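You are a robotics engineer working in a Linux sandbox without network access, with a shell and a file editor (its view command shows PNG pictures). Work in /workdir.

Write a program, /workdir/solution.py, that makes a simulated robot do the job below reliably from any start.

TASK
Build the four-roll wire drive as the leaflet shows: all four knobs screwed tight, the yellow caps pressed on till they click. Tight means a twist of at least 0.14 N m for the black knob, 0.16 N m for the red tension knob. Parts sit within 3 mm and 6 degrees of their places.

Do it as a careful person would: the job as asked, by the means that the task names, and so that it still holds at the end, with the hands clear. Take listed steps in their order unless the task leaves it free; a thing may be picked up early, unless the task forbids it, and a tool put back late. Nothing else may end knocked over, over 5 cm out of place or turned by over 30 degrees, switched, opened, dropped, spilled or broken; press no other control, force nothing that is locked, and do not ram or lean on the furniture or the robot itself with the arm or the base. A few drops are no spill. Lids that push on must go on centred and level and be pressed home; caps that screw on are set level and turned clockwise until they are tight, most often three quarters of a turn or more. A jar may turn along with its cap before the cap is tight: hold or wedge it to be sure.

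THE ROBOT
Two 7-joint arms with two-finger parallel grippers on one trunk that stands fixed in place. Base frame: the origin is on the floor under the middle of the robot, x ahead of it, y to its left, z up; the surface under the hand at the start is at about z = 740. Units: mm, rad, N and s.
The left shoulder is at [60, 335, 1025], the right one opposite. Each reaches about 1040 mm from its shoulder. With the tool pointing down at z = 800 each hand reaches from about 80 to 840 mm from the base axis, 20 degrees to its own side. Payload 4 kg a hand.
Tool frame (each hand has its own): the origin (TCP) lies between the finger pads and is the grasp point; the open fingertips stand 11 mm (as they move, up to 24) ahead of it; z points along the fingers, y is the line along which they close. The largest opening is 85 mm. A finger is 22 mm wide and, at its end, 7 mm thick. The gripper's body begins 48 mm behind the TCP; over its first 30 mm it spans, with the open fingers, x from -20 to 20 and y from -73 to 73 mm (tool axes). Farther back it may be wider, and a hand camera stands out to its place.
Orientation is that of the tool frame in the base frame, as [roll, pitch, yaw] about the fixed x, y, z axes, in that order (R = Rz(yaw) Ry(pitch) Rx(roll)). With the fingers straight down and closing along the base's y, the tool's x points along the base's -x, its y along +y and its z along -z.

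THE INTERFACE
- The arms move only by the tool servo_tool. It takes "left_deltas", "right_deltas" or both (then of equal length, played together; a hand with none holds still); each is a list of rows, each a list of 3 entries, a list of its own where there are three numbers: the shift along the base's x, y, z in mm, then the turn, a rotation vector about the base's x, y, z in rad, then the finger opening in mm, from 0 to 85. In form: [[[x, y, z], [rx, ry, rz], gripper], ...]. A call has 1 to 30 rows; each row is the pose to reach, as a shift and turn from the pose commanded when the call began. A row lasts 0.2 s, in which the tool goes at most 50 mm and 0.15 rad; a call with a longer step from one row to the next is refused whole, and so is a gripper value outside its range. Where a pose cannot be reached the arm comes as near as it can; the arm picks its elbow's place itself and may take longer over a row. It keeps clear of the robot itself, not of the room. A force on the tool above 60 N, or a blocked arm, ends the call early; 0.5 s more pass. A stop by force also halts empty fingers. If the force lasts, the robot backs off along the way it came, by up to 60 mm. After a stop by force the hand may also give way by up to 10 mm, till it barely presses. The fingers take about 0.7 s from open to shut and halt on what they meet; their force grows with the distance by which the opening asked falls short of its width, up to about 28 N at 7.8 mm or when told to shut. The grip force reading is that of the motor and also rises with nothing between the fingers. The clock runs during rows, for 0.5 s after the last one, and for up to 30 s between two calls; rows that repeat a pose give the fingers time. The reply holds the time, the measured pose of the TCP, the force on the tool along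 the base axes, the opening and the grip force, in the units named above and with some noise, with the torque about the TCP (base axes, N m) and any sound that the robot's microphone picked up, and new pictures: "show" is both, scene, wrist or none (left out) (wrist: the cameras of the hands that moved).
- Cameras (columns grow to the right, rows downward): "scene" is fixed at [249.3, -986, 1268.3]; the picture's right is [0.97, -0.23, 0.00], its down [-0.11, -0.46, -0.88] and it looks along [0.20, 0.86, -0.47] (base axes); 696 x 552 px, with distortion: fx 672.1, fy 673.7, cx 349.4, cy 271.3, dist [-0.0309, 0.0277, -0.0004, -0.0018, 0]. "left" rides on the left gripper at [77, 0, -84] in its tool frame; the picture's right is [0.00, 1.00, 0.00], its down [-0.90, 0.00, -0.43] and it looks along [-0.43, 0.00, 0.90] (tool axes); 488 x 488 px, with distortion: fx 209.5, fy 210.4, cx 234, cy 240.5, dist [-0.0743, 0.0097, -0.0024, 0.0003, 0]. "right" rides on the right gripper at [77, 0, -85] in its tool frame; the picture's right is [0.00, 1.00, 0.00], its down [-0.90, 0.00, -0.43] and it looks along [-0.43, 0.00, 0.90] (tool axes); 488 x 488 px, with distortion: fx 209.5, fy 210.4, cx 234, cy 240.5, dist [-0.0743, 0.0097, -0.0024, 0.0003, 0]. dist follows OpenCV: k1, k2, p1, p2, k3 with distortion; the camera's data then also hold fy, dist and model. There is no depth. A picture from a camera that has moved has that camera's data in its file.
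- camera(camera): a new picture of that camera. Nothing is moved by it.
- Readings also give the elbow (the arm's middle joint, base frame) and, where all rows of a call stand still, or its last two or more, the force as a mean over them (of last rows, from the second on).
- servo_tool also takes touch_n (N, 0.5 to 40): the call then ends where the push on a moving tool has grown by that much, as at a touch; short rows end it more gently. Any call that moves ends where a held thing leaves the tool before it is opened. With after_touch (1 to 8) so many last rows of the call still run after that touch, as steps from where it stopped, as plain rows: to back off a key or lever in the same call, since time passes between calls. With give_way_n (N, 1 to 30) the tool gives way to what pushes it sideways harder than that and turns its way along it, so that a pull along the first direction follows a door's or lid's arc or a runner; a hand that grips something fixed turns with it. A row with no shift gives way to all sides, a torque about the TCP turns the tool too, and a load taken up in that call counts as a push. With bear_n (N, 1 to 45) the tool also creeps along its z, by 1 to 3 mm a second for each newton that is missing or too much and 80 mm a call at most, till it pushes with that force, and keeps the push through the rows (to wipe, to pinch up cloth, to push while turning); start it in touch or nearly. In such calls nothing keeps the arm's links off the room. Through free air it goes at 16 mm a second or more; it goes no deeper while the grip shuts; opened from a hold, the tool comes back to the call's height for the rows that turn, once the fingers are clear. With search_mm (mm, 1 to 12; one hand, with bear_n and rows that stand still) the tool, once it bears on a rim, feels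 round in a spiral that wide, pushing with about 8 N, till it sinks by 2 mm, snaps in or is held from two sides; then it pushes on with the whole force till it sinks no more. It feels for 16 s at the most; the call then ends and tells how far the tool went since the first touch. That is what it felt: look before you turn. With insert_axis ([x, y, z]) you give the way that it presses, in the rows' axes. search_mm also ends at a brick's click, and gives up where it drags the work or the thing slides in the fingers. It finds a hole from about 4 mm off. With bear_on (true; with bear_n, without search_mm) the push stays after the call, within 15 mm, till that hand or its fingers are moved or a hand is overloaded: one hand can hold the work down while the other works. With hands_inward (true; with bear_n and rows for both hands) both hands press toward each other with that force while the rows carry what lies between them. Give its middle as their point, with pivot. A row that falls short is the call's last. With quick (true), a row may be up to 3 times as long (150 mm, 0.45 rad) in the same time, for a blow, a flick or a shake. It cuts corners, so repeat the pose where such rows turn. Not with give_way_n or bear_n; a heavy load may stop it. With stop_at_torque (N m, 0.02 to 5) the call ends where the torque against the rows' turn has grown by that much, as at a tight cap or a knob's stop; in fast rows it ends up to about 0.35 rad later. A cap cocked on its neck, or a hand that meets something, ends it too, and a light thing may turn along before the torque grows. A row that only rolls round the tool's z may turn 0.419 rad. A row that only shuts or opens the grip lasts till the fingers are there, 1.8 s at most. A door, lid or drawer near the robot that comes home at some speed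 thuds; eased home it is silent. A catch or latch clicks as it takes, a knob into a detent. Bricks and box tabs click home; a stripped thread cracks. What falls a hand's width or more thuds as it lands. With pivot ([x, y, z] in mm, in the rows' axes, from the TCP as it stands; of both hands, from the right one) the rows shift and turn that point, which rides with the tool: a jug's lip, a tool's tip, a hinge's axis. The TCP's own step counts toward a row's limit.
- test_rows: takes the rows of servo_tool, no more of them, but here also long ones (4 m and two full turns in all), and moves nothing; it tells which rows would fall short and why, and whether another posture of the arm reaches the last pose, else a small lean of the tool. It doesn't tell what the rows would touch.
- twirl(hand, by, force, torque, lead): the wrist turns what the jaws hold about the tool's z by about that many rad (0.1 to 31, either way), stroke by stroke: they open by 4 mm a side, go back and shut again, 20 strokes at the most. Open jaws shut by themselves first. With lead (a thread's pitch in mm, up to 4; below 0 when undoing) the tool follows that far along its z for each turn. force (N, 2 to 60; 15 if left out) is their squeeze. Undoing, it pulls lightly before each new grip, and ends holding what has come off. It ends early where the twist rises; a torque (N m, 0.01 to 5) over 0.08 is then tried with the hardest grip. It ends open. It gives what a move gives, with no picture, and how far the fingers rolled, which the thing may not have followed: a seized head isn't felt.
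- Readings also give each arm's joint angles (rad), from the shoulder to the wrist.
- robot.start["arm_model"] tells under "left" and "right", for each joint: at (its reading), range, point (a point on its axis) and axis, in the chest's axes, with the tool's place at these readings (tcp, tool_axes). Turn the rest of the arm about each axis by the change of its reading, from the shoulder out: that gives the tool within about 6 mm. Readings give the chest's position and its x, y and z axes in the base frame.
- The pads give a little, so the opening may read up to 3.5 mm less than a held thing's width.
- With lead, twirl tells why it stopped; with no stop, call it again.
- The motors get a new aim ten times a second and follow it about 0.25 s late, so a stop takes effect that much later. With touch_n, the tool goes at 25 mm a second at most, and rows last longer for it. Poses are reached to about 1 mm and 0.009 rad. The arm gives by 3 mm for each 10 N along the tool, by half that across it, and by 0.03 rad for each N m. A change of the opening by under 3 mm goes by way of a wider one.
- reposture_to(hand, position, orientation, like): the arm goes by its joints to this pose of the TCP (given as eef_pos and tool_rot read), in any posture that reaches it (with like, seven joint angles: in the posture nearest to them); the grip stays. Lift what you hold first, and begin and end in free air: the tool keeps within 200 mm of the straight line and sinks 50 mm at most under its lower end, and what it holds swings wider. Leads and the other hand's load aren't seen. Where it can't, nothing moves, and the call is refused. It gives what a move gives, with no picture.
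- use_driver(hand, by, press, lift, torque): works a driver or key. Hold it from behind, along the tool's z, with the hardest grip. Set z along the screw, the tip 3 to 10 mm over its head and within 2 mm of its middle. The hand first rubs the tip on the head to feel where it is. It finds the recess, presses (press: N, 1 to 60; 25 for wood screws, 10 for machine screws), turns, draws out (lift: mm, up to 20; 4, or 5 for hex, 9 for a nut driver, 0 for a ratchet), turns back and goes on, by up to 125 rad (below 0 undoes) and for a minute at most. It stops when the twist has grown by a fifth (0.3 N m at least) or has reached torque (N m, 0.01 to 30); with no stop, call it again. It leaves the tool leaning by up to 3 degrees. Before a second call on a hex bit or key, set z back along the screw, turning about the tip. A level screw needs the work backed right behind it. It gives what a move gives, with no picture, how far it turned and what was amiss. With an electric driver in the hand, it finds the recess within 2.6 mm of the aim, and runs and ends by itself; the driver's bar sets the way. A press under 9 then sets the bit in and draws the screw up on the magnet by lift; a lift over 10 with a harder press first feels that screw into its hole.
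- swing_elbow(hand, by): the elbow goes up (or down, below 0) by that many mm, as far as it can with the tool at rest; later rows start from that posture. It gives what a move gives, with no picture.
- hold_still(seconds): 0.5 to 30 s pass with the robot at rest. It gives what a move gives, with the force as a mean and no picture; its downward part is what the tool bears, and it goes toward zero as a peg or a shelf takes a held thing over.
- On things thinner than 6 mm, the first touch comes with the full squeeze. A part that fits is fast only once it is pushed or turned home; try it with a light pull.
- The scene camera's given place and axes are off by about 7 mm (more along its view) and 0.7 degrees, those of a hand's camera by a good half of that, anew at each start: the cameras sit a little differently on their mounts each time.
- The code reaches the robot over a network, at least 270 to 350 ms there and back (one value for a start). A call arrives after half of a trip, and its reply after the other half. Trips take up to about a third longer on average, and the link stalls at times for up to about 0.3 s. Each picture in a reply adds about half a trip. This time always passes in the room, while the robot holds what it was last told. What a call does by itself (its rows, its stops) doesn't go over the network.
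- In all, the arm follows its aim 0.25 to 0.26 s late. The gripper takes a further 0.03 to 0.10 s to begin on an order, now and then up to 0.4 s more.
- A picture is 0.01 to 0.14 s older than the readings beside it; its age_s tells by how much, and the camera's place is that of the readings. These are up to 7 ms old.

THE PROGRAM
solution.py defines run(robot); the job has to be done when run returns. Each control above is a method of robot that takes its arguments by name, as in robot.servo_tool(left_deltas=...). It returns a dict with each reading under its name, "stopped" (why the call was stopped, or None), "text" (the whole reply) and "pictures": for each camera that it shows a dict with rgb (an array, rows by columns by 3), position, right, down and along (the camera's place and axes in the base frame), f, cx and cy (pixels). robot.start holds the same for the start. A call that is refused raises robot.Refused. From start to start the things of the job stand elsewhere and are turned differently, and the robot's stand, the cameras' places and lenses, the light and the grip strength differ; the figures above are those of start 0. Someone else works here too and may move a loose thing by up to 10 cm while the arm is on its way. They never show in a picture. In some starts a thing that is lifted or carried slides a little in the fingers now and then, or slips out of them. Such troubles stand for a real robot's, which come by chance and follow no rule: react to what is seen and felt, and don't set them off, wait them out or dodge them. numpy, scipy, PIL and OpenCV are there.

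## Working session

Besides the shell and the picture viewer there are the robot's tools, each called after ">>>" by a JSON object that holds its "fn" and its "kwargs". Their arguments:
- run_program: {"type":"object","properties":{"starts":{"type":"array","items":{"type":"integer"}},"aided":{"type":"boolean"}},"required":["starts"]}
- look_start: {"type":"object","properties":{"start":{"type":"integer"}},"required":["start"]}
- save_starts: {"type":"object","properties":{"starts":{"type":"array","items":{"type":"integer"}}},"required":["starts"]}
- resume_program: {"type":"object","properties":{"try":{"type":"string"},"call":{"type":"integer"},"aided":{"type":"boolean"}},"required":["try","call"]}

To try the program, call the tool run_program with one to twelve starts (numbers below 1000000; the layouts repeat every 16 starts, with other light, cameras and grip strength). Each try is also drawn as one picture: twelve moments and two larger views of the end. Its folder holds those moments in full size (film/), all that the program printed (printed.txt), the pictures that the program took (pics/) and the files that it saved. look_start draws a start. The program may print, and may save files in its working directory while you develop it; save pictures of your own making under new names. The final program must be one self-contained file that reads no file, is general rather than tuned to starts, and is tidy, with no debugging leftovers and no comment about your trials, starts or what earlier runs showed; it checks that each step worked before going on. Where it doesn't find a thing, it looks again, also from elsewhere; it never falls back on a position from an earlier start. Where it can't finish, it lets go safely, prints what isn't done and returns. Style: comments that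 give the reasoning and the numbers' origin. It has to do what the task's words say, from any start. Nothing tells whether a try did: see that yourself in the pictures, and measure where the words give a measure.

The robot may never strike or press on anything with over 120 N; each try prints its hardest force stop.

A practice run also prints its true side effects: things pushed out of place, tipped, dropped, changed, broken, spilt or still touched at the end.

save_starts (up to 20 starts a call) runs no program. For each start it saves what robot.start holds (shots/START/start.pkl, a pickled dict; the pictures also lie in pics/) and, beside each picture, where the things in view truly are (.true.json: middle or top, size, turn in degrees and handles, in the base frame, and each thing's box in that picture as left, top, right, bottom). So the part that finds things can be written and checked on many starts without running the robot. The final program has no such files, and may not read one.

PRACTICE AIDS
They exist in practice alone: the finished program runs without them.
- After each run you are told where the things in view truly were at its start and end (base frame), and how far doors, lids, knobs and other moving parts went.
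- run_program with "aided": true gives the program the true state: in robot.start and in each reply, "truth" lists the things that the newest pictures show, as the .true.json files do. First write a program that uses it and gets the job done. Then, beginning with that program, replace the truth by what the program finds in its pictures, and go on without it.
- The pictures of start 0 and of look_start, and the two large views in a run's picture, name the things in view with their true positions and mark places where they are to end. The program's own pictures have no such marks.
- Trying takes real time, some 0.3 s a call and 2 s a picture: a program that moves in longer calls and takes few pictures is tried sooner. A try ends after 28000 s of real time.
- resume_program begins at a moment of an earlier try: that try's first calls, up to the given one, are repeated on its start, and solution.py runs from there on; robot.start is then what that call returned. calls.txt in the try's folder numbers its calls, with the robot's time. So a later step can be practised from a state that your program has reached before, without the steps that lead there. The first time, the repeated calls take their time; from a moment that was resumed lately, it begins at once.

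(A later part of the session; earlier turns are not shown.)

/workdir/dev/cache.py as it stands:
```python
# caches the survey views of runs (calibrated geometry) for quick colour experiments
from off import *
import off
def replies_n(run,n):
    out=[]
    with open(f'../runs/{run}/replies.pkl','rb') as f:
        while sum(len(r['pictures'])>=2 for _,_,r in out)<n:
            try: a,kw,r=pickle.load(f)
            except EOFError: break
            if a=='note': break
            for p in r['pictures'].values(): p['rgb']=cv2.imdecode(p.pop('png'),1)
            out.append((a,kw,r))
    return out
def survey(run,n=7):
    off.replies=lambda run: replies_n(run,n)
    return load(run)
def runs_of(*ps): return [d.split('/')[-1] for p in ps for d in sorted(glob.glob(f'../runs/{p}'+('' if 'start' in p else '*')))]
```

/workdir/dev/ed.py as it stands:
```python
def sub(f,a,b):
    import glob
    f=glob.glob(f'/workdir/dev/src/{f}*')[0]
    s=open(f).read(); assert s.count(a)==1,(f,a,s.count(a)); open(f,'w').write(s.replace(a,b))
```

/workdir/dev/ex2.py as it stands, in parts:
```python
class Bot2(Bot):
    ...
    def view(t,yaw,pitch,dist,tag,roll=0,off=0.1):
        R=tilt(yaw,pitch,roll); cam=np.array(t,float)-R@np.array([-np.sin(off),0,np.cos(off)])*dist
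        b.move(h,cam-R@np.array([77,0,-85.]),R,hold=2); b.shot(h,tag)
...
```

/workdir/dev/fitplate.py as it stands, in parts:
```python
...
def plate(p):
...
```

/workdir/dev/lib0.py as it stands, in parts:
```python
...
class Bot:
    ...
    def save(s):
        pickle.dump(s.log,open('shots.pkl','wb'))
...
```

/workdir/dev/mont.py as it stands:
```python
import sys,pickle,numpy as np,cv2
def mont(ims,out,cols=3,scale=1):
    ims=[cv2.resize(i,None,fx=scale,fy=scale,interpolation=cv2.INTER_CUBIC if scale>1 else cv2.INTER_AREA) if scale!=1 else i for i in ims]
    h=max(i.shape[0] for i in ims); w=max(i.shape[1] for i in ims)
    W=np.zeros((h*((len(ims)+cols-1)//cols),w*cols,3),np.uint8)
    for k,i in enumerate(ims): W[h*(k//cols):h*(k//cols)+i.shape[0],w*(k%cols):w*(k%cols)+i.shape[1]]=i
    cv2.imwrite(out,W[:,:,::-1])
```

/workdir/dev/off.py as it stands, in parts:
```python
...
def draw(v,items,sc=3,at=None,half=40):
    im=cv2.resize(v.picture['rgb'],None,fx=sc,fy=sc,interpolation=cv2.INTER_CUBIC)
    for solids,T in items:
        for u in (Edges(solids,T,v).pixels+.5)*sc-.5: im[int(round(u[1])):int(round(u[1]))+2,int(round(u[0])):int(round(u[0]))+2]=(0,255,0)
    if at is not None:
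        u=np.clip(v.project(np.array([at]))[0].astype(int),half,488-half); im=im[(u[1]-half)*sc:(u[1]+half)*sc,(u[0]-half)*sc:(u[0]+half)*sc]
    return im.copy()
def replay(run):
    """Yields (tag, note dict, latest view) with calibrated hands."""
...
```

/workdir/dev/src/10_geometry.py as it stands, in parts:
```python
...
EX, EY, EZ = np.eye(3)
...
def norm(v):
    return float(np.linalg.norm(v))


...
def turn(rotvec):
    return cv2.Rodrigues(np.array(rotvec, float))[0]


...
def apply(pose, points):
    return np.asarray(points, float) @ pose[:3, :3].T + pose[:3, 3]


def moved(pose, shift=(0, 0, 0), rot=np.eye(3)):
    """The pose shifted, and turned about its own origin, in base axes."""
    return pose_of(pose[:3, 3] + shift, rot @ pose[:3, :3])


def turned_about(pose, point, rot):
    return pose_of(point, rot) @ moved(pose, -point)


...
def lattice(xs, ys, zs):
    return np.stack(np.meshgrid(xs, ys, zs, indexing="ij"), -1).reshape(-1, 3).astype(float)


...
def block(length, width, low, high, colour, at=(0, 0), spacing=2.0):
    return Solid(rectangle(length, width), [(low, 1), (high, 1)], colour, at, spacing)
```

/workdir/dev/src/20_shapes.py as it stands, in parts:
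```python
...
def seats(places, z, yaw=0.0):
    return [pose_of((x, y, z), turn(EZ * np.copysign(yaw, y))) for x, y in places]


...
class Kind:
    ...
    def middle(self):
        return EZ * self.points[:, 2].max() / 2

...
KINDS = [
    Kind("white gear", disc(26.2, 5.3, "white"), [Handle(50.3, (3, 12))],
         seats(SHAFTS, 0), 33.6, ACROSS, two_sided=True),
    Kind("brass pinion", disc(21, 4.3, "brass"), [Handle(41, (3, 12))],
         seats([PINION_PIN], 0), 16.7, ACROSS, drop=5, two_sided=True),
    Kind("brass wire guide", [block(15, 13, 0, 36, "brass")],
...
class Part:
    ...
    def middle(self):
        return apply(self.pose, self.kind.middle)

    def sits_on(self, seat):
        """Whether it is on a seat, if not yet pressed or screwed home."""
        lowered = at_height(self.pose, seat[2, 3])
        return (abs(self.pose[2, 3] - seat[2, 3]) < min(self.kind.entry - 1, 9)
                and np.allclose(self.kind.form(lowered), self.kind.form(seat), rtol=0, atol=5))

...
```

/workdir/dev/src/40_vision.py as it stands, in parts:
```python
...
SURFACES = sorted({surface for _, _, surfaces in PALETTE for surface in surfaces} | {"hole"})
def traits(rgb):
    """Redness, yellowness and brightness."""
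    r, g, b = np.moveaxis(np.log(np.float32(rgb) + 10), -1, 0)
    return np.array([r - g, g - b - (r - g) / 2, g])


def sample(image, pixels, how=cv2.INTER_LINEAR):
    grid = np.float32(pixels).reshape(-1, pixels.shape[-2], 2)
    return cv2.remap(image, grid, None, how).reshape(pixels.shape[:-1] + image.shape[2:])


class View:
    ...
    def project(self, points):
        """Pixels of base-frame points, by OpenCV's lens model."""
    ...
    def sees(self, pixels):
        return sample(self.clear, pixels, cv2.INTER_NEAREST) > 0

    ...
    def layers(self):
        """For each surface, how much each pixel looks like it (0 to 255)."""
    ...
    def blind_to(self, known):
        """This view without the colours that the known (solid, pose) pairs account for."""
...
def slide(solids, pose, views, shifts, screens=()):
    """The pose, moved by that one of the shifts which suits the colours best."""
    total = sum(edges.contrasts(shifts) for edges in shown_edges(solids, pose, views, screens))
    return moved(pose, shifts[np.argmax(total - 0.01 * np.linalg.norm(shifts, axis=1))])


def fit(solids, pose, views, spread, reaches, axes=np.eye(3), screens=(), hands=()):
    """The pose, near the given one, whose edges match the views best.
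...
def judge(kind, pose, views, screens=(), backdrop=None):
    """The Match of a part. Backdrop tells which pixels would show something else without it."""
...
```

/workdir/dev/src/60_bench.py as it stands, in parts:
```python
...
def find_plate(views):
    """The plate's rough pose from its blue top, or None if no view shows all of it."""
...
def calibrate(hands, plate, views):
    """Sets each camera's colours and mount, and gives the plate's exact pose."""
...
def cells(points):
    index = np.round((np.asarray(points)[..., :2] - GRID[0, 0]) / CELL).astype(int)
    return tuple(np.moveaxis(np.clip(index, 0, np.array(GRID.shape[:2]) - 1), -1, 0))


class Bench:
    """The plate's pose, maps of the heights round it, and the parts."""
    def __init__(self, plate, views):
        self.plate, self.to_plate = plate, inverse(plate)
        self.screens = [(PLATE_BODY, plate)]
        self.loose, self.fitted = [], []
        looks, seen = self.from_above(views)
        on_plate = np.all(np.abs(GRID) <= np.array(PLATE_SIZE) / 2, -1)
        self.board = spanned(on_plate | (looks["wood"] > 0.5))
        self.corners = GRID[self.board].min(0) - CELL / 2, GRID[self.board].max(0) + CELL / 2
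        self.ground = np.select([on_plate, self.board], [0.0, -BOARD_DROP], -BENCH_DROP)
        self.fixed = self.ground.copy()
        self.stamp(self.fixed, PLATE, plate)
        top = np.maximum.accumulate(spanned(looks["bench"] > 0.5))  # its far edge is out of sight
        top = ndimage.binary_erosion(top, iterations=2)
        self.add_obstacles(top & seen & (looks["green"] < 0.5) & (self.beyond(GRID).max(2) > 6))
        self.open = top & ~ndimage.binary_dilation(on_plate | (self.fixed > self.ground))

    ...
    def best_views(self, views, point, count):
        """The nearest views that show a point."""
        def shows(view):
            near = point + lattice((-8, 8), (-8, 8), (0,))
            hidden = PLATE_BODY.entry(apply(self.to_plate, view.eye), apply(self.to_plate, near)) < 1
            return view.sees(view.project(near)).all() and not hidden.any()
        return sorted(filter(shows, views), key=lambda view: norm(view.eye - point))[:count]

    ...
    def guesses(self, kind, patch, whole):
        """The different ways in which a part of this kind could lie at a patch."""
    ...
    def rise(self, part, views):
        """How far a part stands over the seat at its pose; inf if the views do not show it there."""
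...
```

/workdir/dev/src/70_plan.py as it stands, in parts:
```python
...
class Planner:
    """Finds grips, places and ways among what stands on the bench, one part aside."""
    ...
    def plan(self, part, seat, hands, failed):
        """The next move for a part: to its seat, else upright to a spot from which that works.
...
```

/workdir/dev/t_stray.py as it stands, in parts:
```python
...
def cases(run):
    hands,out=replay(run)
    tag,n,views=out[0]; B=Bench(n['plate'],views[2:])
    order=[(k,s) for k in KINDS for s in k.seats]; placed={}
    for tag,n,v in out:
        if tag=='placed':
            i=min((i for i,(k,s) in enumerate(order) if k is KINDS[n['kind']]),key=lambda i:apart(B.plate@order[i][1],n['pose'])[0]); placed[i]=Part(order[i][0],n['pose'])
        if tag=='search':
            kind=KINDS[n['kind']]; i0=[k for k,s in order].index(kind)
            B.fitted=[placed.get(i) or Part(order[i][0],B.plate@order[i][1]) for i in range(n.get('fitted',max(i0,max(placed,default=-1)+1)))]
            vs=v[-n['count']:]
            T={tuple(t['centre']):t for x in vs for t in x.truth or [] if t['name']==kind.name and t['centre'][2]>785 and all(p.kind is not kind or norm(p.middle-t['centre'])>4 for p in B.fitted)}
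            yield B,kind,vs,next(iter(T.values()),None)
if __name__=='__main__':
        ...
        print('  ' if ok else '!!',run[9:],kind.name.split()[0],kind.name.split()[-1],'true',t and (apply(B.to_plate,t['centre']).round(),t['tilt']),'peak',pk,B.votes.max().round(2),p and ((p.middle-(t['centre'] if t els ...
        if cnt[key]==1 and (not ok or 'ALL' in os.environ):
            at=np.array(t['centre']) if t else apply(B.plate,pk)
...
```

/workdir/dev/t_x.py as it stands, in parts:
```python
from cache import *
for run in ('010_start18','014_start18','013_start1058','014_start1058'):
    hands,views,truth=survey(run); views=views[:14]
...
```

View /workdir/pics/a.png

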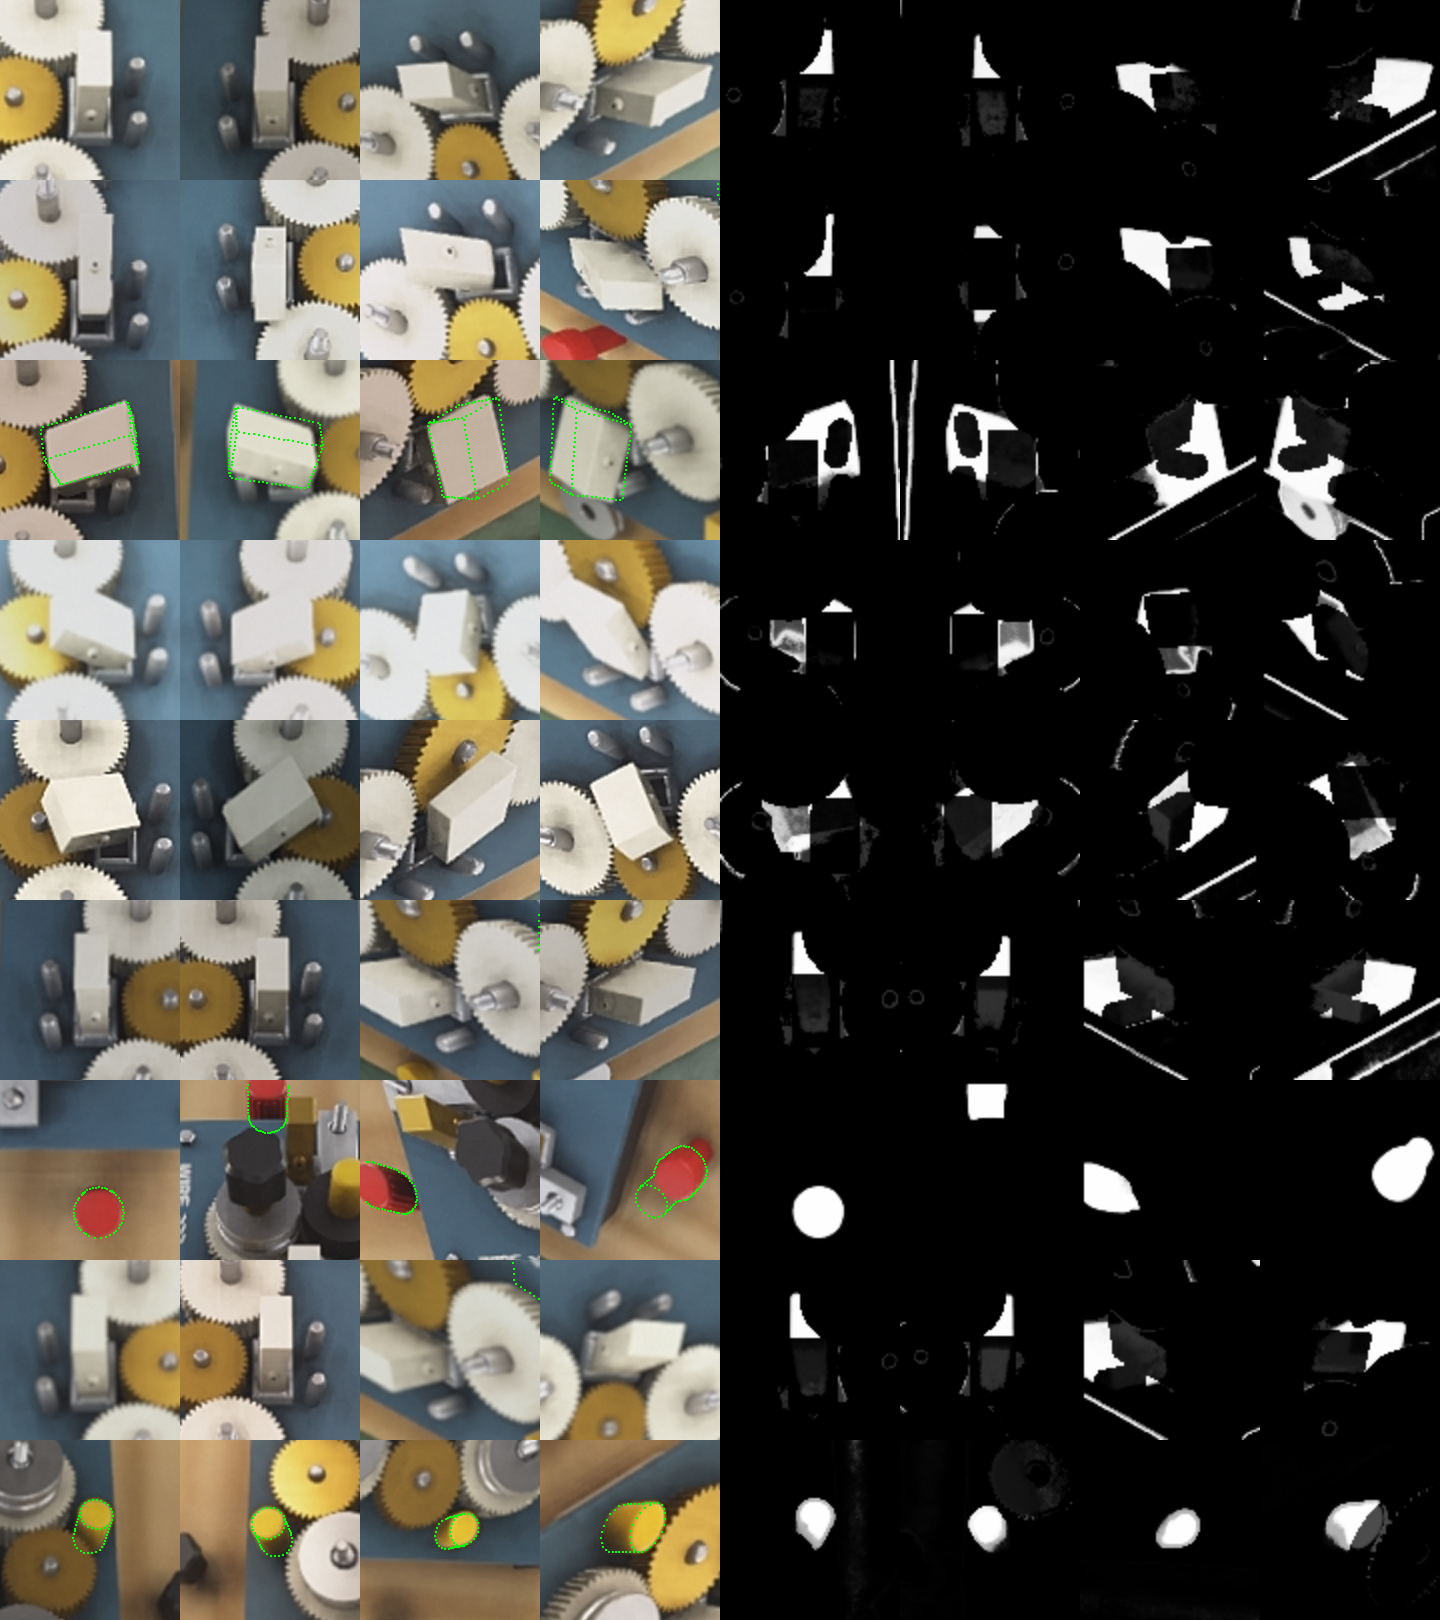

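```bash
cd /workdir/dev; grep -B9 -A1 "did not close" ../runs/015_start2012/log.txt | cut -c1-210;  grep -A9 "did not close" ../runs/015_start2012/log.txt | grep -E "plan|seen"| cut -c1-150; grep -A14 "did not close" ../runs/015_start2012/log.txt | grep -E "^(plan|seen)"| cut -c1-150; grep -B7 -A14 "did not close" ../runs/015_start2009/log.txt | grep -v "'show'" | cut -c1-210
python3 - <<'E'
from t_stray import *
B,kind,vs,t=next(cases('015_start2012'))
g=np.moveaxis(np.mgrid[-70:70:.25,-135:135:.25,0:1],0,-1)[:,:,0]
im=np.mean([sample(v.picture['rgb'],v.project(apply(B.plate,g))) for v in vs[2:4]],0).astype(np.uint8)
im[::40,::4]=255; im[::4,::40]=255
mont([im],'../pics/a.png',1)
E
```

```text
  6 20.0s/36 R 8 {'show': 'wrist'} [334.9, -432.0, 973.5] F [0.9, 1.3, 0.4] Tz -0.01 g 85.2 0.1 j [0.1, 2.1, -0.0, 1.0, 0.4]  
stock 18 []
===== white gear [525.1 -14.8 799.8]
plan left 46 True part [628.7 127.3 755.8] 0.0 to [525. -15. 824.] [607.22  -0.35  -0.     0.96  -0.7 ] [590.15  -0.64   0.     1.    -0.93]
  7 43.1s/96 L 18 {'show': 'wrist'} [628.1, 128.3, 823.3] F [0.49, 0.24, -0.09] Tz 0.0 g 62.5 0.1 j [-0.2, 1.2, 0.2, 1.1, 0.6]  
  7 43.1s/96 R 18 {'show': 'wrist'} [259.6, -598.3, 1001.7] F [-0.13, 0.06, 0.04] Tz 0.0 g 85.2 0.1 j [0.4, 1.9, -0.1, 1.1, 1.0]  
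seen [628.4 127.  755.8] 0.0 score 0.96 0.61 TRUE gear d=[-0.4 -0.   0.2] tilt 0 yaw -45.0
  8 46.7s/102 L 7 {'touch_n': 12} [628.3, 127.0, 773.7] F [0.2, 0.4, 0.5] Tz 0.03 g 62.5 0.0 j [-0.2, 1.2, 0.2, 1.0, 0.6]  
  9 48.3s/106 L 1  [628.3, 126.9, 773.9] F [0.19, 0.04, 0.2] Tz 0.03 g 0.0 24.9 j [-0.2, 1.2, 0.2, 1.0, 0.6]  
SETBACK the fingers did not close on it as they should
===== white gear [525.1 -14.8 799.8]
stock 18 []
plan right 54 True part [617.8 -70.3 758.1] 0.0 to [564. -55. 855.] [619.6    0.44  -0.     1.01  -0.44] [591.84   0.5   -0.     1.06  -0.5 ]
seen [617.7 -70.5 758.1] 0.0 score 0.84 0.74 
  149 568.5s/1072 R 7 {'touch_n': 12} [618.8, -71.2, 779.8] F [-0.1, 0.7, -0.2] Tz -0.04 g 25.7 0.1 j [0.0, 1.2, -0.0, 1.0, -0.4]  
  150 569.9s/1074 R 1  [619.4, -70.5, 779.7] F [0.11, -0.13, -0.04] Tz 0.0 g 0.0 34.6 j [0.0, 1.1, -0.0, 1.0, -0.4]  
SETBACK the fingers did not close on it as they should
===== yellow axle cap [564.3 -55.3 824.3]
```

View /workdir/pics/a.png

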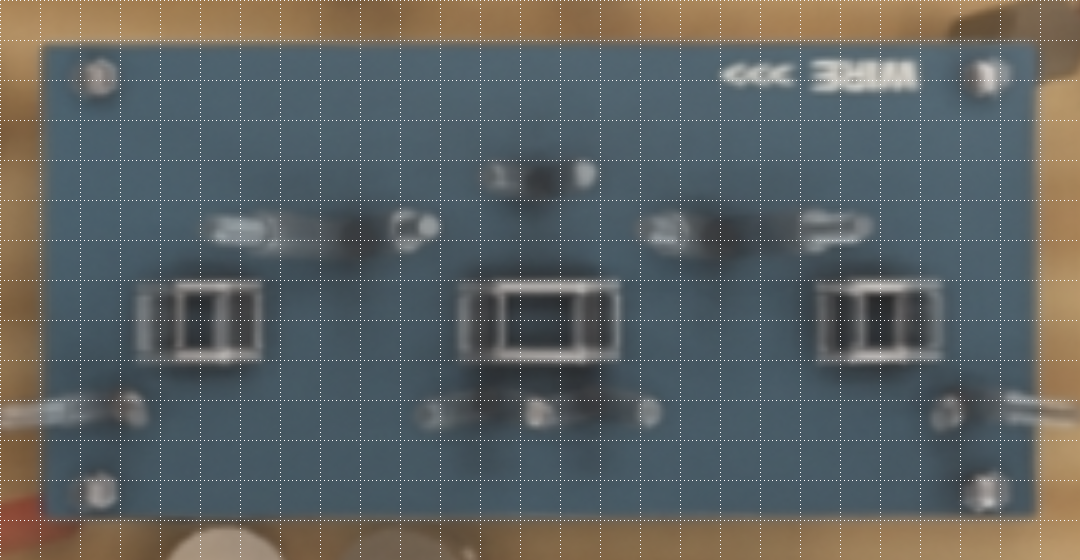

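```bash
cd /workdir/dev; for s in 2012 2009; do grep -A30 "did not close" ../runs/015_start$s/log.txt | grep -E "^(plan|seen)"| cut -c1-150; done
python3 - <<'E'
from ed import sub
import re,glob
sub('20','''

def hole(radius''','''LETTERING = block(10, 51, -1, 0, "white", (-51, 70))


def hole(radius''')
f=glob.glob('src/60*')[0]; s=open(f).read()
a=s.index('    def find_stray(self'); b=s.index('    def rise(self')
s=s[:a]+'''    def oddity(self, colour, views):
        """The points over the plate where the views agree most on a colour; none if they hardly do."""
        space = np.moveaxis(np.mgrid[-70:71:3, -135:136:3, 3:50:3], 0, -1)
        votes = np.mean([sample(view.layers[SURFACES.index(colour)] * view.clear,
                                view.project(apply(self.plate, space))) for view in views], 0)
        votes = ndimage.gaussian_filter(votes / 255, 1)
        self.votes = votes  # DEV
        return space[ndimage.binary_propagation(votes >= max(votes.max(), 0.15), mask=votes > 0.6 * votes.max())]

    def find_stray(self, kind, views):
        """A part of this kind that has fallen on the plate, or None.

        It is sought where its colour shows without belonging, and on its seats. It may
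        lie at any angle, so the best fits are tipped every way and tried again.
        """
        views = sorted(views, key=lambda view: norm(view.eye - self.plate[:3, 3]))[:6]
        works, heights = self.works(), self.heights(self.fitted)
        blind = [view.blind_to([*self.screens, *works, (LETTERING, self.plate)]) for view in views]
        cloud = self.oddity(kind.solids[0].colour, blind)
        self.blind, self.best, self.rivals = blind, None, []  # DEV
        if not len(cloud):
            return None

        def refined(pose):
            pose = fit(kind.solids, pose, views, (8, 8, 8, 0.4, 0.4, 0.4), (6, 4, 3, 2), screens=works)
            match = judge(kind, pose, views, works)
            local = apply(self.to_plate @ pose, kind.points)
            over = local[:, 2] - heights[cells(local)]
            rests = over.min() < 5 and np.minimum(over, 0).mean() > -3      # on the rest, not in it
            merit = (match.merit + judge(kind, pose, blind, works).merit) / 2
            return replace(match, merit=merit if rests else -np.inf)

        shifts = lattice(np.r_[-30:31:3], np.r_[-30:31:3], np.r_[-12:13:4] + cloud[:, 2].mean())
        rivals = [refined(slide(kind.solids, moved(pose, EZ * cloud[:, 2].mean()), views + blind, shifts - EZ * cloud[:, 2].mean(), works))
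                  for pose in self.guesses(kind, cloud[:, :2], False)]
        rivals += [refined(self.plate @ seat) for seat in kind.seats]
        for count in (3, 1):
            rivals += [refined(turned_about(rival.pose, apply(rival.pose, kind.middle), turn(angle * axis)))
                       for rival in sorted(rivals)[-count:]
                       for axis in rival.pose[:3, :3].T for angle in (0.6, -0.6)]
        self.rivals = sorted(rivals)[::-1]  # DEV
        best = max(rivals)
        self.best = best  # DEV
        return Part(kind, best.pose, views, best.merit) if best.good and best.merit > 0 else None

'''+s[b:]
open(f,'w').write(s)
E
cat > st.sh <<'E'
#!/bin/bash
cd /workdir/dev; export OMP_NUM_THREADS=1 OPENBLAS_NUM_THREADS=1; rm -f ../pics/a.png ../pics/b.png
OUT=../pics/a.png python3 t_stray.py $1 > o1.txt 2>&1 &
OUT=../pics/b.png python3 t_stray.py $2 > o2.txt 2>&1; wait
cat o1.txt o2.txt | sed 's/array//g; s/  */ /g; s/\[ /[/g; s/[(),]//g'
E
chmod +x st.sh; ./st.sh "015_start200[1267]" "015_start200[89] 015_start201?"
```

```text
plan left 47 True part [588.3 206.9 755.8] 0.0 to [525. -15. 824.] [546.03  -0.23  -0.     0.8    1.02] [590.15  -0.64   0.     1.     2.21]
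seen [587.8 206.5 755.8] 0.0 score 0.94 0.66 TRUE gear d=[-0.8  0.5  0.2] tilt 0 yaw -43.0
plan left 53 True part [619.9  -4.6 758.1] 0.0 to [564. -55. 855.] [656.51  -0.54  -0.     1.12   0.54] [650.94  -0.65   0.     1.22   0.65]
seen [620.1  -5.2 758.1] 0.0 score 0.82 0.72 
plan left 42 True part [504.  244.3 762.3] 0.0 to [524.  35. 858.] [457.82  -0.2   -0.     0.62   1.24] [568.87  -0.57  -0.     1.01   2.45]
 2001 white guide true [10. -1. 18.] 0 peak [11 0 36] 0.68 [-0.1 0.9 -0.1] 1 [546 '0.89 0.67' 545 '0.89 0.67'] 3
 2001 white guide true [10. -1. 18.] 0 peak [11 0 33] 0.54 [-0.1 1.2 -0. ] 1 [496 '0.90 0.64' 495 '0.90 0.64'] 3
 2002 white gear true None peak [68 135 6] 0.47 None [-20 '0.40 0.17' -95 '0.35 0.17'] 3
 2002 white guide true [10. 9. 18.] 62 peak [17 15 18] 0.51 [0.5 0.1 0.7] 63 [455 '0.90 0.53' 447 '0.91 0.48'] 4
 2002 white guide true [10. 9. 18.] 62 peak [17 15 18] 0.37 [0.7 0.6 0.7] 60 [318 '0.90 0.54' 244 '0.86 0.38'] 4
 2006 white guide true [18. 2. 17.] 64 peak [35 0 15] 0.75 [-0.  -0.9 0.7] 64 [905 '0.95 0.68' 904 '0.95 0.68'] 4
 2006 white guide true [18. 2. 17.] 64 peak [35 0 15] 0.7 [-0.  -0.5 0.7] 64 [812 '0.94 0.72' 812 '0.94 0.72'] 4
!! 2007 white guide true [2. -1. 16.] 59 peak [-7 3 6] 0.48 None [205 '0.86 0.30' 202 '0.87 0.21'] 3
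!! 2007 white guide true [2. -1. 16.] 59 peak [-7 3 6] 0.48 None [205 '0.86 0.30' 202 '0.87 0.21'] 3
 2008 white guide true [-1. 1. 18.] 69 peak [-10 -3 9] 0.68 [0.1 -0.4 0.1] 111 [679 '0.94 0.73' 679 '0.94 0.73'] 3
 2008 white guide true [-1. 1. 18.] 69 peak [-7 -6 6] 0.65 [0.1 -0.2 -0.2] 112 [611 '0.94 0.72' 611 '0.94 0.72'] 3
 2009 white guide true [11. 0. 18.] 0 peak [11 0 36] 0.68 [-0.7 -0.3 0.5] 1 [577 '0.94 0.61' 577 '0.93 0.62'] 4
 2009 white guide true [11. 0. 18.] 0 peak [11 0 36] 0.68 [-0.7 -0.3 0.5] 1 [577 '0.94 0.61' 577 '0.93 0.62'] 3
 2009 grooved roll true None peak [59 57 3] 0.35 None [128 '0.91 0.22' 127 '0.91 0.21'] 3
 2009 black roll true None peak [14 24 3] 0.25 None [-359 '0.25 0.27' -362 '0.27 0.24'] 3
 2009 yellow cap true None peak [68 -75 15] 0.16 None [-84 '0.16 0.30' -85 '0.15 0.32'] 3
 2009 yellow cap true None peak [68 33 12] 0.16 None [-188 '0.02 0.28' -209 '0.03 0.30'] 4
 2009 black knob true None peak [11 -57 3] 0.26 None [-189 '0.47 0.37' -474 '0.24 0.23'] 6
 2009 red knob true None peak [-10 135 3] 0.33 None [239 '0.57 0.34' 235 '0.57 0.34'] 4
 2010 white guide true [10. -0. 18.] 0 peak [14 3 36] 0.63 [0.6 1.1 -0.1] 1 [567 '0.94 0.63' 567 '0.94 0.63'] 4
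 2010 white guide true [10. -0. 18.] 0 peak [11 3 36] 0.65 [0.6 0.9 0.3] 0 [634 '0.94 0.62' 634 '0.94 0.61'] 3
 2012 white gear true None peak [68 -87 3] 0.44 None [-162 '0.32 0.23' -165 '0.32 0.23'] 3
 2012 white guide true [16. 29. 16.] 100 peak [26 36 9] 0.88 [0.9 -0.3 -0. ] 100 [777 '0.92 0.71' 774 '0.92 0.71'] 3
 2012 grooved roll true None peak [68 -87 3] 0.42 None [147 '0.92 0.21' 146 '0.92 0.21'] 3
 2012 black roll true [-7. 113. 6.] 0 peak [-10 102 3] 0.82 [0.8 -0.1 -0.7] 1 [1078 '0.89 0.65' 1076 '0.89 0.65'] 3
!! 2012 yellow cap true None peak [-46 -24 6] 0.61 [-45.4 -25.4 7.5] 1 [240 '0.76 0.78' 240 '0.75 0.79'] 3
!! 2012 black knob true None peak [-1 -12 12] 0.28 [16.3 26.3 20.4] 64 [4 '0.75 0.31' 4 '0.75 0.33'] 7
 2012 red knob true [10. 124. 23.] 0 peak [11 123 12] 0.66 [0.9 -0.6 -0.5] 0 [506 '0.83 0.87' 505 '0.83 0.87'] 4
```

```bash
cd /workdir/dev; python3 - <<'E'
from PIL import Image
a=Image.open('../pics/a.png'); b=Image.open('../pics/b.png'); c=Image.new('RGB',(a.width,a.height+b.height)); c.paste(a,(0,0)); c.paste(b,(0,a.height)); c.save('../pics/c.png')
E
LIM=12 python3 t_stray.py 015_start2007 | sed 's/array//g; s/  */ /g; s/\[ /[/g; s/[(),]//g' | cut -d' ' -f1,10-
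```

```text
!! peak [-7 3 6] 0.48 None [205 '0.86 0.30' 202 '0.87 0.21'] 4
!! peak [-7 3 6] 0.48 None [205 '0.86 0.30' 202 '0.87 0.21'] 3
!! peak [-7 -3 3] 0.38 [5.1 4.3 -7.6] 108 [162 '0.85 0.31' 156 '0.83 0.27'] 4
!! peak [-70 51 24] 0.39 None [188 '0.89 0.26' 117 '0.88 0.22'] 4
!! peak [-7 3 6] 0.48 None [204 '0.85 0.25' 201 '0.84 0.26'] 4
!! peak [-7 3 6] 0.48 None [204 '0.85 0.25' 201 '0.84 0.26'] 3
!! peak [-7 3 6] 0.49 None [208 '0.85 0.29' 207 '0.85 0.28'] 4
!! peak [-7 3 6] 0.49 None [208 '0.85 0.29' 207 '0.85 0.28'] 3
 peak [-7 3 6] 0.48 [-0.1 1.1 0. ] 121 [435 '0.91 0.53' 434 '0.91 0.53'] 4
 peak [-7 3 6] 0.48 [-0.1 1.1 0. ] 121 [435 '0.91 0.53' 434 '0.91 0.53'] 3
```

View /workdir/pics/c.png

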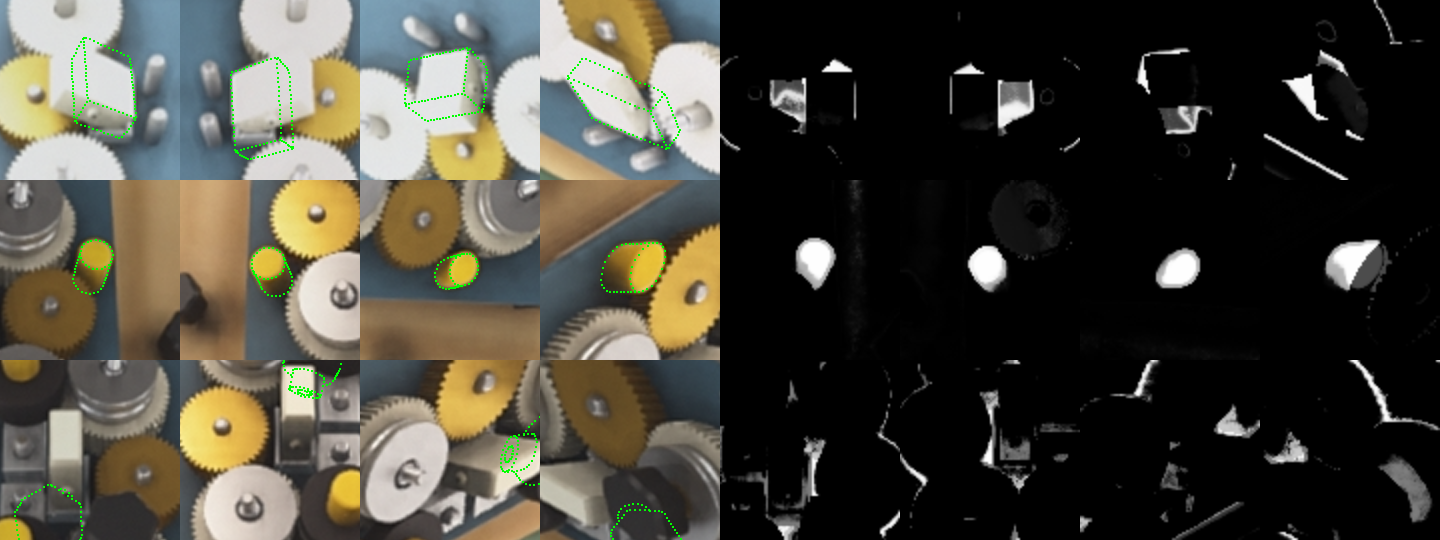

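```bash
cd /workdir/dev; python3 - <<'E'
from ed import sub
sub('60','''        shifts = lattice(np.r_[-30:31:3], np.r_[-30:31:3], np.r_[-12:13:4] + cloud[:, 2].mean())
        rivals = [refined(slide(kind.solids, moved(pose, EZ * cloud[:, 2].mean()), views + blind, shifts - EZ * cloud[:, 2].mean(), works))
                  for pose in self.guesses(kind, cloud[:, :2], False)]
        rivals += [refined(self.plate @ seat) for seat in kind.seats]
        for count in (3, 1):
            rivals += [refined(turned_about(rival.pose, apply(rival.pose, kind.middle), turn(angle * axis)))
                       for rival in sorted(rivals)[-count:]
                       for axis in rival.pose[:3, :3].T for angle in (0.6, -0.6)]
''','''        def shaken(pose):
            shift, spin = self.dice.normal(0, [[4], [0.5]], (2, 3))
            return moved(turned_about(pose, apply(pose, kind.middle), turn(spin)), shift)

        shifts = lattice(np.r_[-30:31:3], np.r_[-30:31:3], np.r_[-12:13:4])
        starts = [slide(kind.solids, moved(pose, EZ * cloud[:, 2].mean()), views + blind, shifts, works)
                  for pose in self.guesses(kind, cloud[:, :2], False)]
        rivals = [refined(pose) for pose in starts + [self.plate @ seat for seat in kind.seats]]
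        for count in (8, 6, 4, 2, 1):
            rivals += [refined(shaken(rival.pose)) for rival in sorted(rivals)[-count:] * (24 // count)]
''')
sub('60','''if best.good and best.merit > 0 else None''','''if best.good and best.edges > 0.42 and best.merit > 0 else None''')
sub('60','''        self.loose, self.fitted = [], []
''','''        self.loose, self.fitted = [], []
        self.dice = np.random.default_rng(0)
''')
s=open('t_stray.py').read()
s=s.replace("yield B,kind,vs,","B.hands=hands\n            yield B,kind,vs,").replace("        if cnt[key]==1 and (not ok","""        if p and cnt[key]==1:
            seat=B.plate@[s for k in KINDS for s in k.seats][len(B.fitted)]; B.loose=[p]
            try: m=Planner(B,p).plan(p,seat,B.hands,[]); print('      plan',round(m.cost),m.direct,'seat',p.sits_on(seat))
            except Setback as e: print('      PLAN',e,'seat',p.sits_on(seat))
        if cnt[key]==1 and (not ok""")
open('t_stray.py','w').write(s)
E
./st.sh "015_start200[1267]" "015_start200[89] 015_start201?"
```

```text
 2001 white guide true [10. -1. 18.] 0 peak [11 0 36] 0.68 [-0.1 0.9 -0.1] 0 [546 '0.90 0.67' 546 '0.89 0.67'] 12
 plan 32 True seat True
 2001 white guide true [10. -1. 18.] 0 peak [11 0 33] 0.54 [-0.1 1.2 -0. ] 1 [496 '0.90 0.64' 495 '0.90 0.64'] 12
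 2002 white gear true None peak [68 135 6] 0.47 None [136 '0.56 0.18' 127 '0.53 0.19'] 11
 2002 white guide true [10. 9. 18.] 62 peak [17 15 18] 0.51 [0.4 0.6 1.4] 59 [470 '0.91 0.55' 467 '0.91 0.55'] 12
 plan 84 True seat False
 2002 white guide true [10. 9. 18.] 62 peak [17 15 18] 0.37 [1.  0.6 0.8] 60 [315 '0.90 0.53' 278 '0.90 0.44'] 12
 2006 white guide true [18. 2. 17.] 64 peak [35 0 15] 0.75 [-0.1 -0.8 0.7] 64 [904 '0.95 0.68' 904 '0.95 0.68'] 12
 PLAN there is no room to grip it seat False
 2006 white guide true [18. 2. 17.] 64 peak [35 0 15] 0.7 [-0.1 -0.5 0.6] 64 [817 '0.94 0.72' 814 '0.94 0.72'] 11
 2007 white guide true [2. -1. 16.] 59 peak [-7 3 6] 0.48 [-0.1 1.3 0. ] 59 [456 '0.91 0.54' 455 '0.91 0.54'] 11
 plan 75 False seat False
 2007 white guide true [2. -1. 16.] 59 peak [-7 3 6] 0.48 [-0.  1.3 -0. ] 59 [456 '0.91 0.54' 454 '0.91 0.54'] 11
 2008 white guide true [-1. 1. 18.] 69 peak [-10 -3 9] 0.68 [0.  -0.4 0.2] 112 [680 '0.94 0.73' 679 '0.94 0.73'] 12
 plan 108 False seat False
 2008 white guide true [-1. 1. 18.] 69 peak [-7 -6 6] 0.65 [0.1 -0.2 -0.2] 112 [611 '0.94 0.72' 611 '0.94 0.72'] 11
 2009 white guide true [11. 0. 18.] 0 peak [11 0 36] 0.68 [-0.7 -0.3 0.5] 1 [578 '0.93 0.62' 577 '0.93 0.62'] 12
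 plan 30 True seat True
 2009 white guide true [11. 0. 18.] 0 peak [11 0 36] 0.68 [-0.7 -0.3 0.5] 1 [578 '0.93 0.62' 578 '0.94 0.62'] 12
 2009 grooved roll true None peak [59 57 3] 0.35 None [136 '0.91 0.24' 131 '0.91 0.23'] 12
 2009 black roll true None peak [14 24 3] 0.25 None [-179 '0.35 0.42' -189 '0.33 0.41'] 12
 2009 yellow cap true None peak [68 -75 15] 0.16 None [-79 '0.17 0.27' -82 '0.17 0.27'] 12
 2009 yellow cap true None peak [68 33 12] 0.16 None [-6 '0.77 0.28' -8 '0.72 0.33'] 13
 2009 black knob true None peak [11 -57 3] 0.26 None [-108 '0.61 0.32' -127 '0.60 0.27'] 19
!! 2009 red knob true None peak [-10 135 3] 0.33 [-7.4 153.9 -27.5] 1 [472 '0.77 0.74' 471 '0.77 0.73'] 16
 plan 48 True seat False
 2010 white guide true [10. -0. 18.] 0 peak [14 3 36] 0.63 [0.6 1.1 -0.1] 1 [567 '0.94 0.63' 567 '0.94 0.63'] 11
 plan 31 True seat True
 2010 white guide true [10. -0. 18.] 0 peak [11 3 36] 0.65 [0.6 1.  0.2] 1 [634 '0.94 0.62' 634 '0.94 0.62'] 11
 2012 white gear true None peak [68 -87 3] 0.44 None [-63 '0.35 0.31' -67 '0.35 0.30'] 9
 2012 white guide true [16. 29. 16.] 100 peak [26 36 9] 0.88 [0.9 -0.2 -0.1] 80 [776 '0.92 0.71' 775 '0.92 0.71'] 12
 plan 124 False seat False
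 2012 grooved roll true None peak [68 -87 3] 0.42 None [154 '0.91 0.24' 154 '0.92 0.24'] 12
 2012 black roll true [-7. 113. 6.] 0 peak [-10 102 3] 0.82 [0.8 -0.1 -0.7] 1 [1078 '0.89 0.65' 1077 '0.89 0.64'] 12
 plan 54 True seat False
!! 2012 yellow cap true None peak [-46 -24 6] 0.61 [-45.4 -25.4 7.5] 1 [241 '0.75 0.79' 240 '0.75 0.79'] 12
 plan 114 False seat False
 2012 black knob true None peak [-1 -12 12] 0.28 None [6 '0.76 0.27' 5 '0.75 0.34'] 19
 2012 red knob true [10. 124. 23.] 0 peak [11 123 12] 0.66 [0.9 -0.5 -0.5] 1 [506 '0.83 0.87' 506 '0.83 0.87'] 15
 plan 38 True seat False
```

```bash
cd /workdir/dev; python3 - <<'E'
from ed import sub
sub('70','''                if tool[2, 2] > -0.45 or lean and abs(tool[2, 1]) > 0.2:''','''                if tool[2, 2] > -0.45 or lean and abs(tool[2, 1]) > (0.7 if handle.headings else 0.2):''')
sub('60','''        """Whether a part lies on the plate."""
        return part.middle[2] > self.plate[2, 3]
''','''        """Whether a part lies on the plate, or leans on it."""
        return apply(part.pose, part.kind.points)[:, 2].max() > self.plate[2, 3]
''')
E
LIM=1 python3 t_stray.py 015_start2006 | tail -1
cat > t_rise.py <<'E'
from off import *
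from cache import runs_of
import collections
P=collections.defaultdict(list);A=collections.defaultdict(list);F=collections.defaultdict(list)
for run in runs_of(*sys.argv[1:]):
    hands,out=replay(run)
    tag,n,views=out[0]; B=Bench(n['plate'],views[2:]); prev=None
    for tag,n,v in out:
        if tag=='placed':
            p=Part(KINDS[n['kind']],n['pose']); r=B.rise(p,v[-1:]); P[p.kind.name].append((B.best.colour,B.best.edges,B.best.colour+B.best.edges,abs((B.best.pose-p.pose)[2,3])))
            if prev is not None and prev.sees(prev.project(p.middle[None]))[0]:
                r=B.rise(p,[prev]); 
                if abs((B.best.pose-p.pose)[2,3])<2.5: A[p.kind.name].append((B.best.colour,B.best.edges,B.best.colour+B.best.edges))
            B.fitted.append(p); prev=v[-1]
        if tag=='final':
            for p in B.fitted: B.rise(p,v[-4:]); F[p.kind.name].append((B.best.colour,B.best.edges,B.best.colour+B.best.edges,abs((B.best.pose-p.pose)[2,3])))
for k in P: print('%-20s'%k,len(P[k]),'placed min',np.min(P[k],0)[:3],np.max(P[k],0)[3].round(1),'final',np.min(F[k],0)[:3],np.max(F[k],0)[3].round(1),'absent',len(A[k]),np.max(A[k],0) if A[k] else '')
E
python3 t_rise.py 014 015_start2012; python3 - <<'E'
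from cache import *
ims=[]
for run in ('014_start18',):
    hands,views,truth=survey(run); views=views[:14]
    P=calibrate(hands,find_plate(views[:2]),views); B=Bench(P,views[2:])
    for at in (np.array([423,-232,756.]),np.array([444,158,756.])):
      for v in B.best_views(views[2:],at,4):
        ims.append(draw(v,[],4,at,22)); u=np.clip(v.project(at[None])[0].astype(int),22,466)
        ims.append(cv2.resize(np.dstack([v.layers[SURFACES.index(c)] for c in ('brass','wood','white')])[u[1]-22:u[1]+22,u[0]-22:u[0]+22],None,fx=4,fy=4))
        px=v.project(at+np.array([[12,0,6.],[-12,0,6],[35,0,-6]])); c=sample(v.picture['rgb'],px); print(v.hand.name,c.tolist(),traits(c*v.hand.gain).T.round(2).astype(float).round(2).tolist())
mont(ims,'../pics/a.png',8)
E
```

```text
      plan 281 False seat False
white gear           25 placed min [0.9  0.5  1.44] 1.2 final [0.53 0.38 0.96] 0.6 absent 5 [0.12 0.15 0.27]
brass pinion         12 placed min [0.82 0.49 1.34] 1.0 final [0.67 0.54 1.27] 0.5 absent 11 [0.05 0.26 0.27]
brass wire guide     23 placed min [0.62 0.35 1.05] 1.6 final [0.58 0.36 1.  ] 2.2 absent 3 [0.05 0.35 0.38]
white wire guide     11 placed min [0.88 0.25 1.19] 2.0 final [0.71 0.35 1.09] 0.5 absent 2 [0.4  0.41 0.81]
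pressure arm         22 placed min [0.93 0.21 1.14] 1.2 final [0.53 0.47 1.02] 2.3 absent 4 [0.13 0.21 0.34]
grooved drive roll   22 placed min [0.95 0.35 1.33] 1.7 final [0.76 0.43 1.21] 1.2 absent 8 [0.97 0.19 1.11]
black pressure roll  22 placed min [0.83 0.32 1.24] 3.1 final [0.61 0.34 0.96] 1.4 absent 13 [0.51 0.31 0.76]
yellow axle cap      22 placed min [0.88 0.31 1.2 ] 1.4 final [0.75 0.36 1.14] 1.1 absent 9 [0.03 0.22 0.22]
black knob           22 placed min [0.74 0.49 1.28] 1.7 final [0.83 0.4  1.26] 0.6 absent 11 [0.24 0.25 0.45]
red tension knob     22 placed min [0.91 0.7  1.62] 1.5 final [0.9  0.55 1.47] 1.9 absent 2 [0.12 0.12 0.24]
right [[200, 200, 191], [205, 203, 201], [198, 198, 186]] [[-0.03, 0.05, 5.24], [-0.02, 0.01, 5.26], [-0.03, 0.07, 5.23]]
right [[174, 173, 130], [174, 175, 145], [173, 171, 149]] [[-0.03, 0.27, 5.11], [-0.04, 0.19, 5.12], [-0.02, 0.13, 5.1]]
right [[178, 179, 167], [181, 181, 179], [177, 176, 161]] [[-0.04, 0.07, 5.14], [-0.03, 0.02, 5.15], [-0.03, 0.09, 5.12]]
right [[173, 173, 169], [175, 174, 172], [171, 169, 156]] [[-0.03, 0.03, 5.11], [-0.03, 0.01, 5.11], [-0.02, 0.08, 5.09]]
left [[204, 203, 208], [203, 202, 207], [202, 191, 159]] [[-0.01, 0.0, 5.16], [-0.01, 0.0, 5.15], [0.04, 0.17, 5.1]]
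left [[229, 229, 232], [227, 226, 229], [222, 205, 164]] [[-0.01, 0.01, 5.27], [-0.01, 0.01, 5.26], [0.06, 0.2, 5.17]]
right [[188, 190, 190], [189, 191, 192], [185, 181, 157]] [[-0.04, 0.01, 5.2], [-0.04, 0.01, 5.2], [-0.01, 0.13, 5.15]]
left [[209, 208, 212], [210, 208, 212], [202, 183, 143]] [[-0.01, 0.01, 5.18], [-0.0, 0.0, 5.18], [0.08, 0.21, 5.06]]
```

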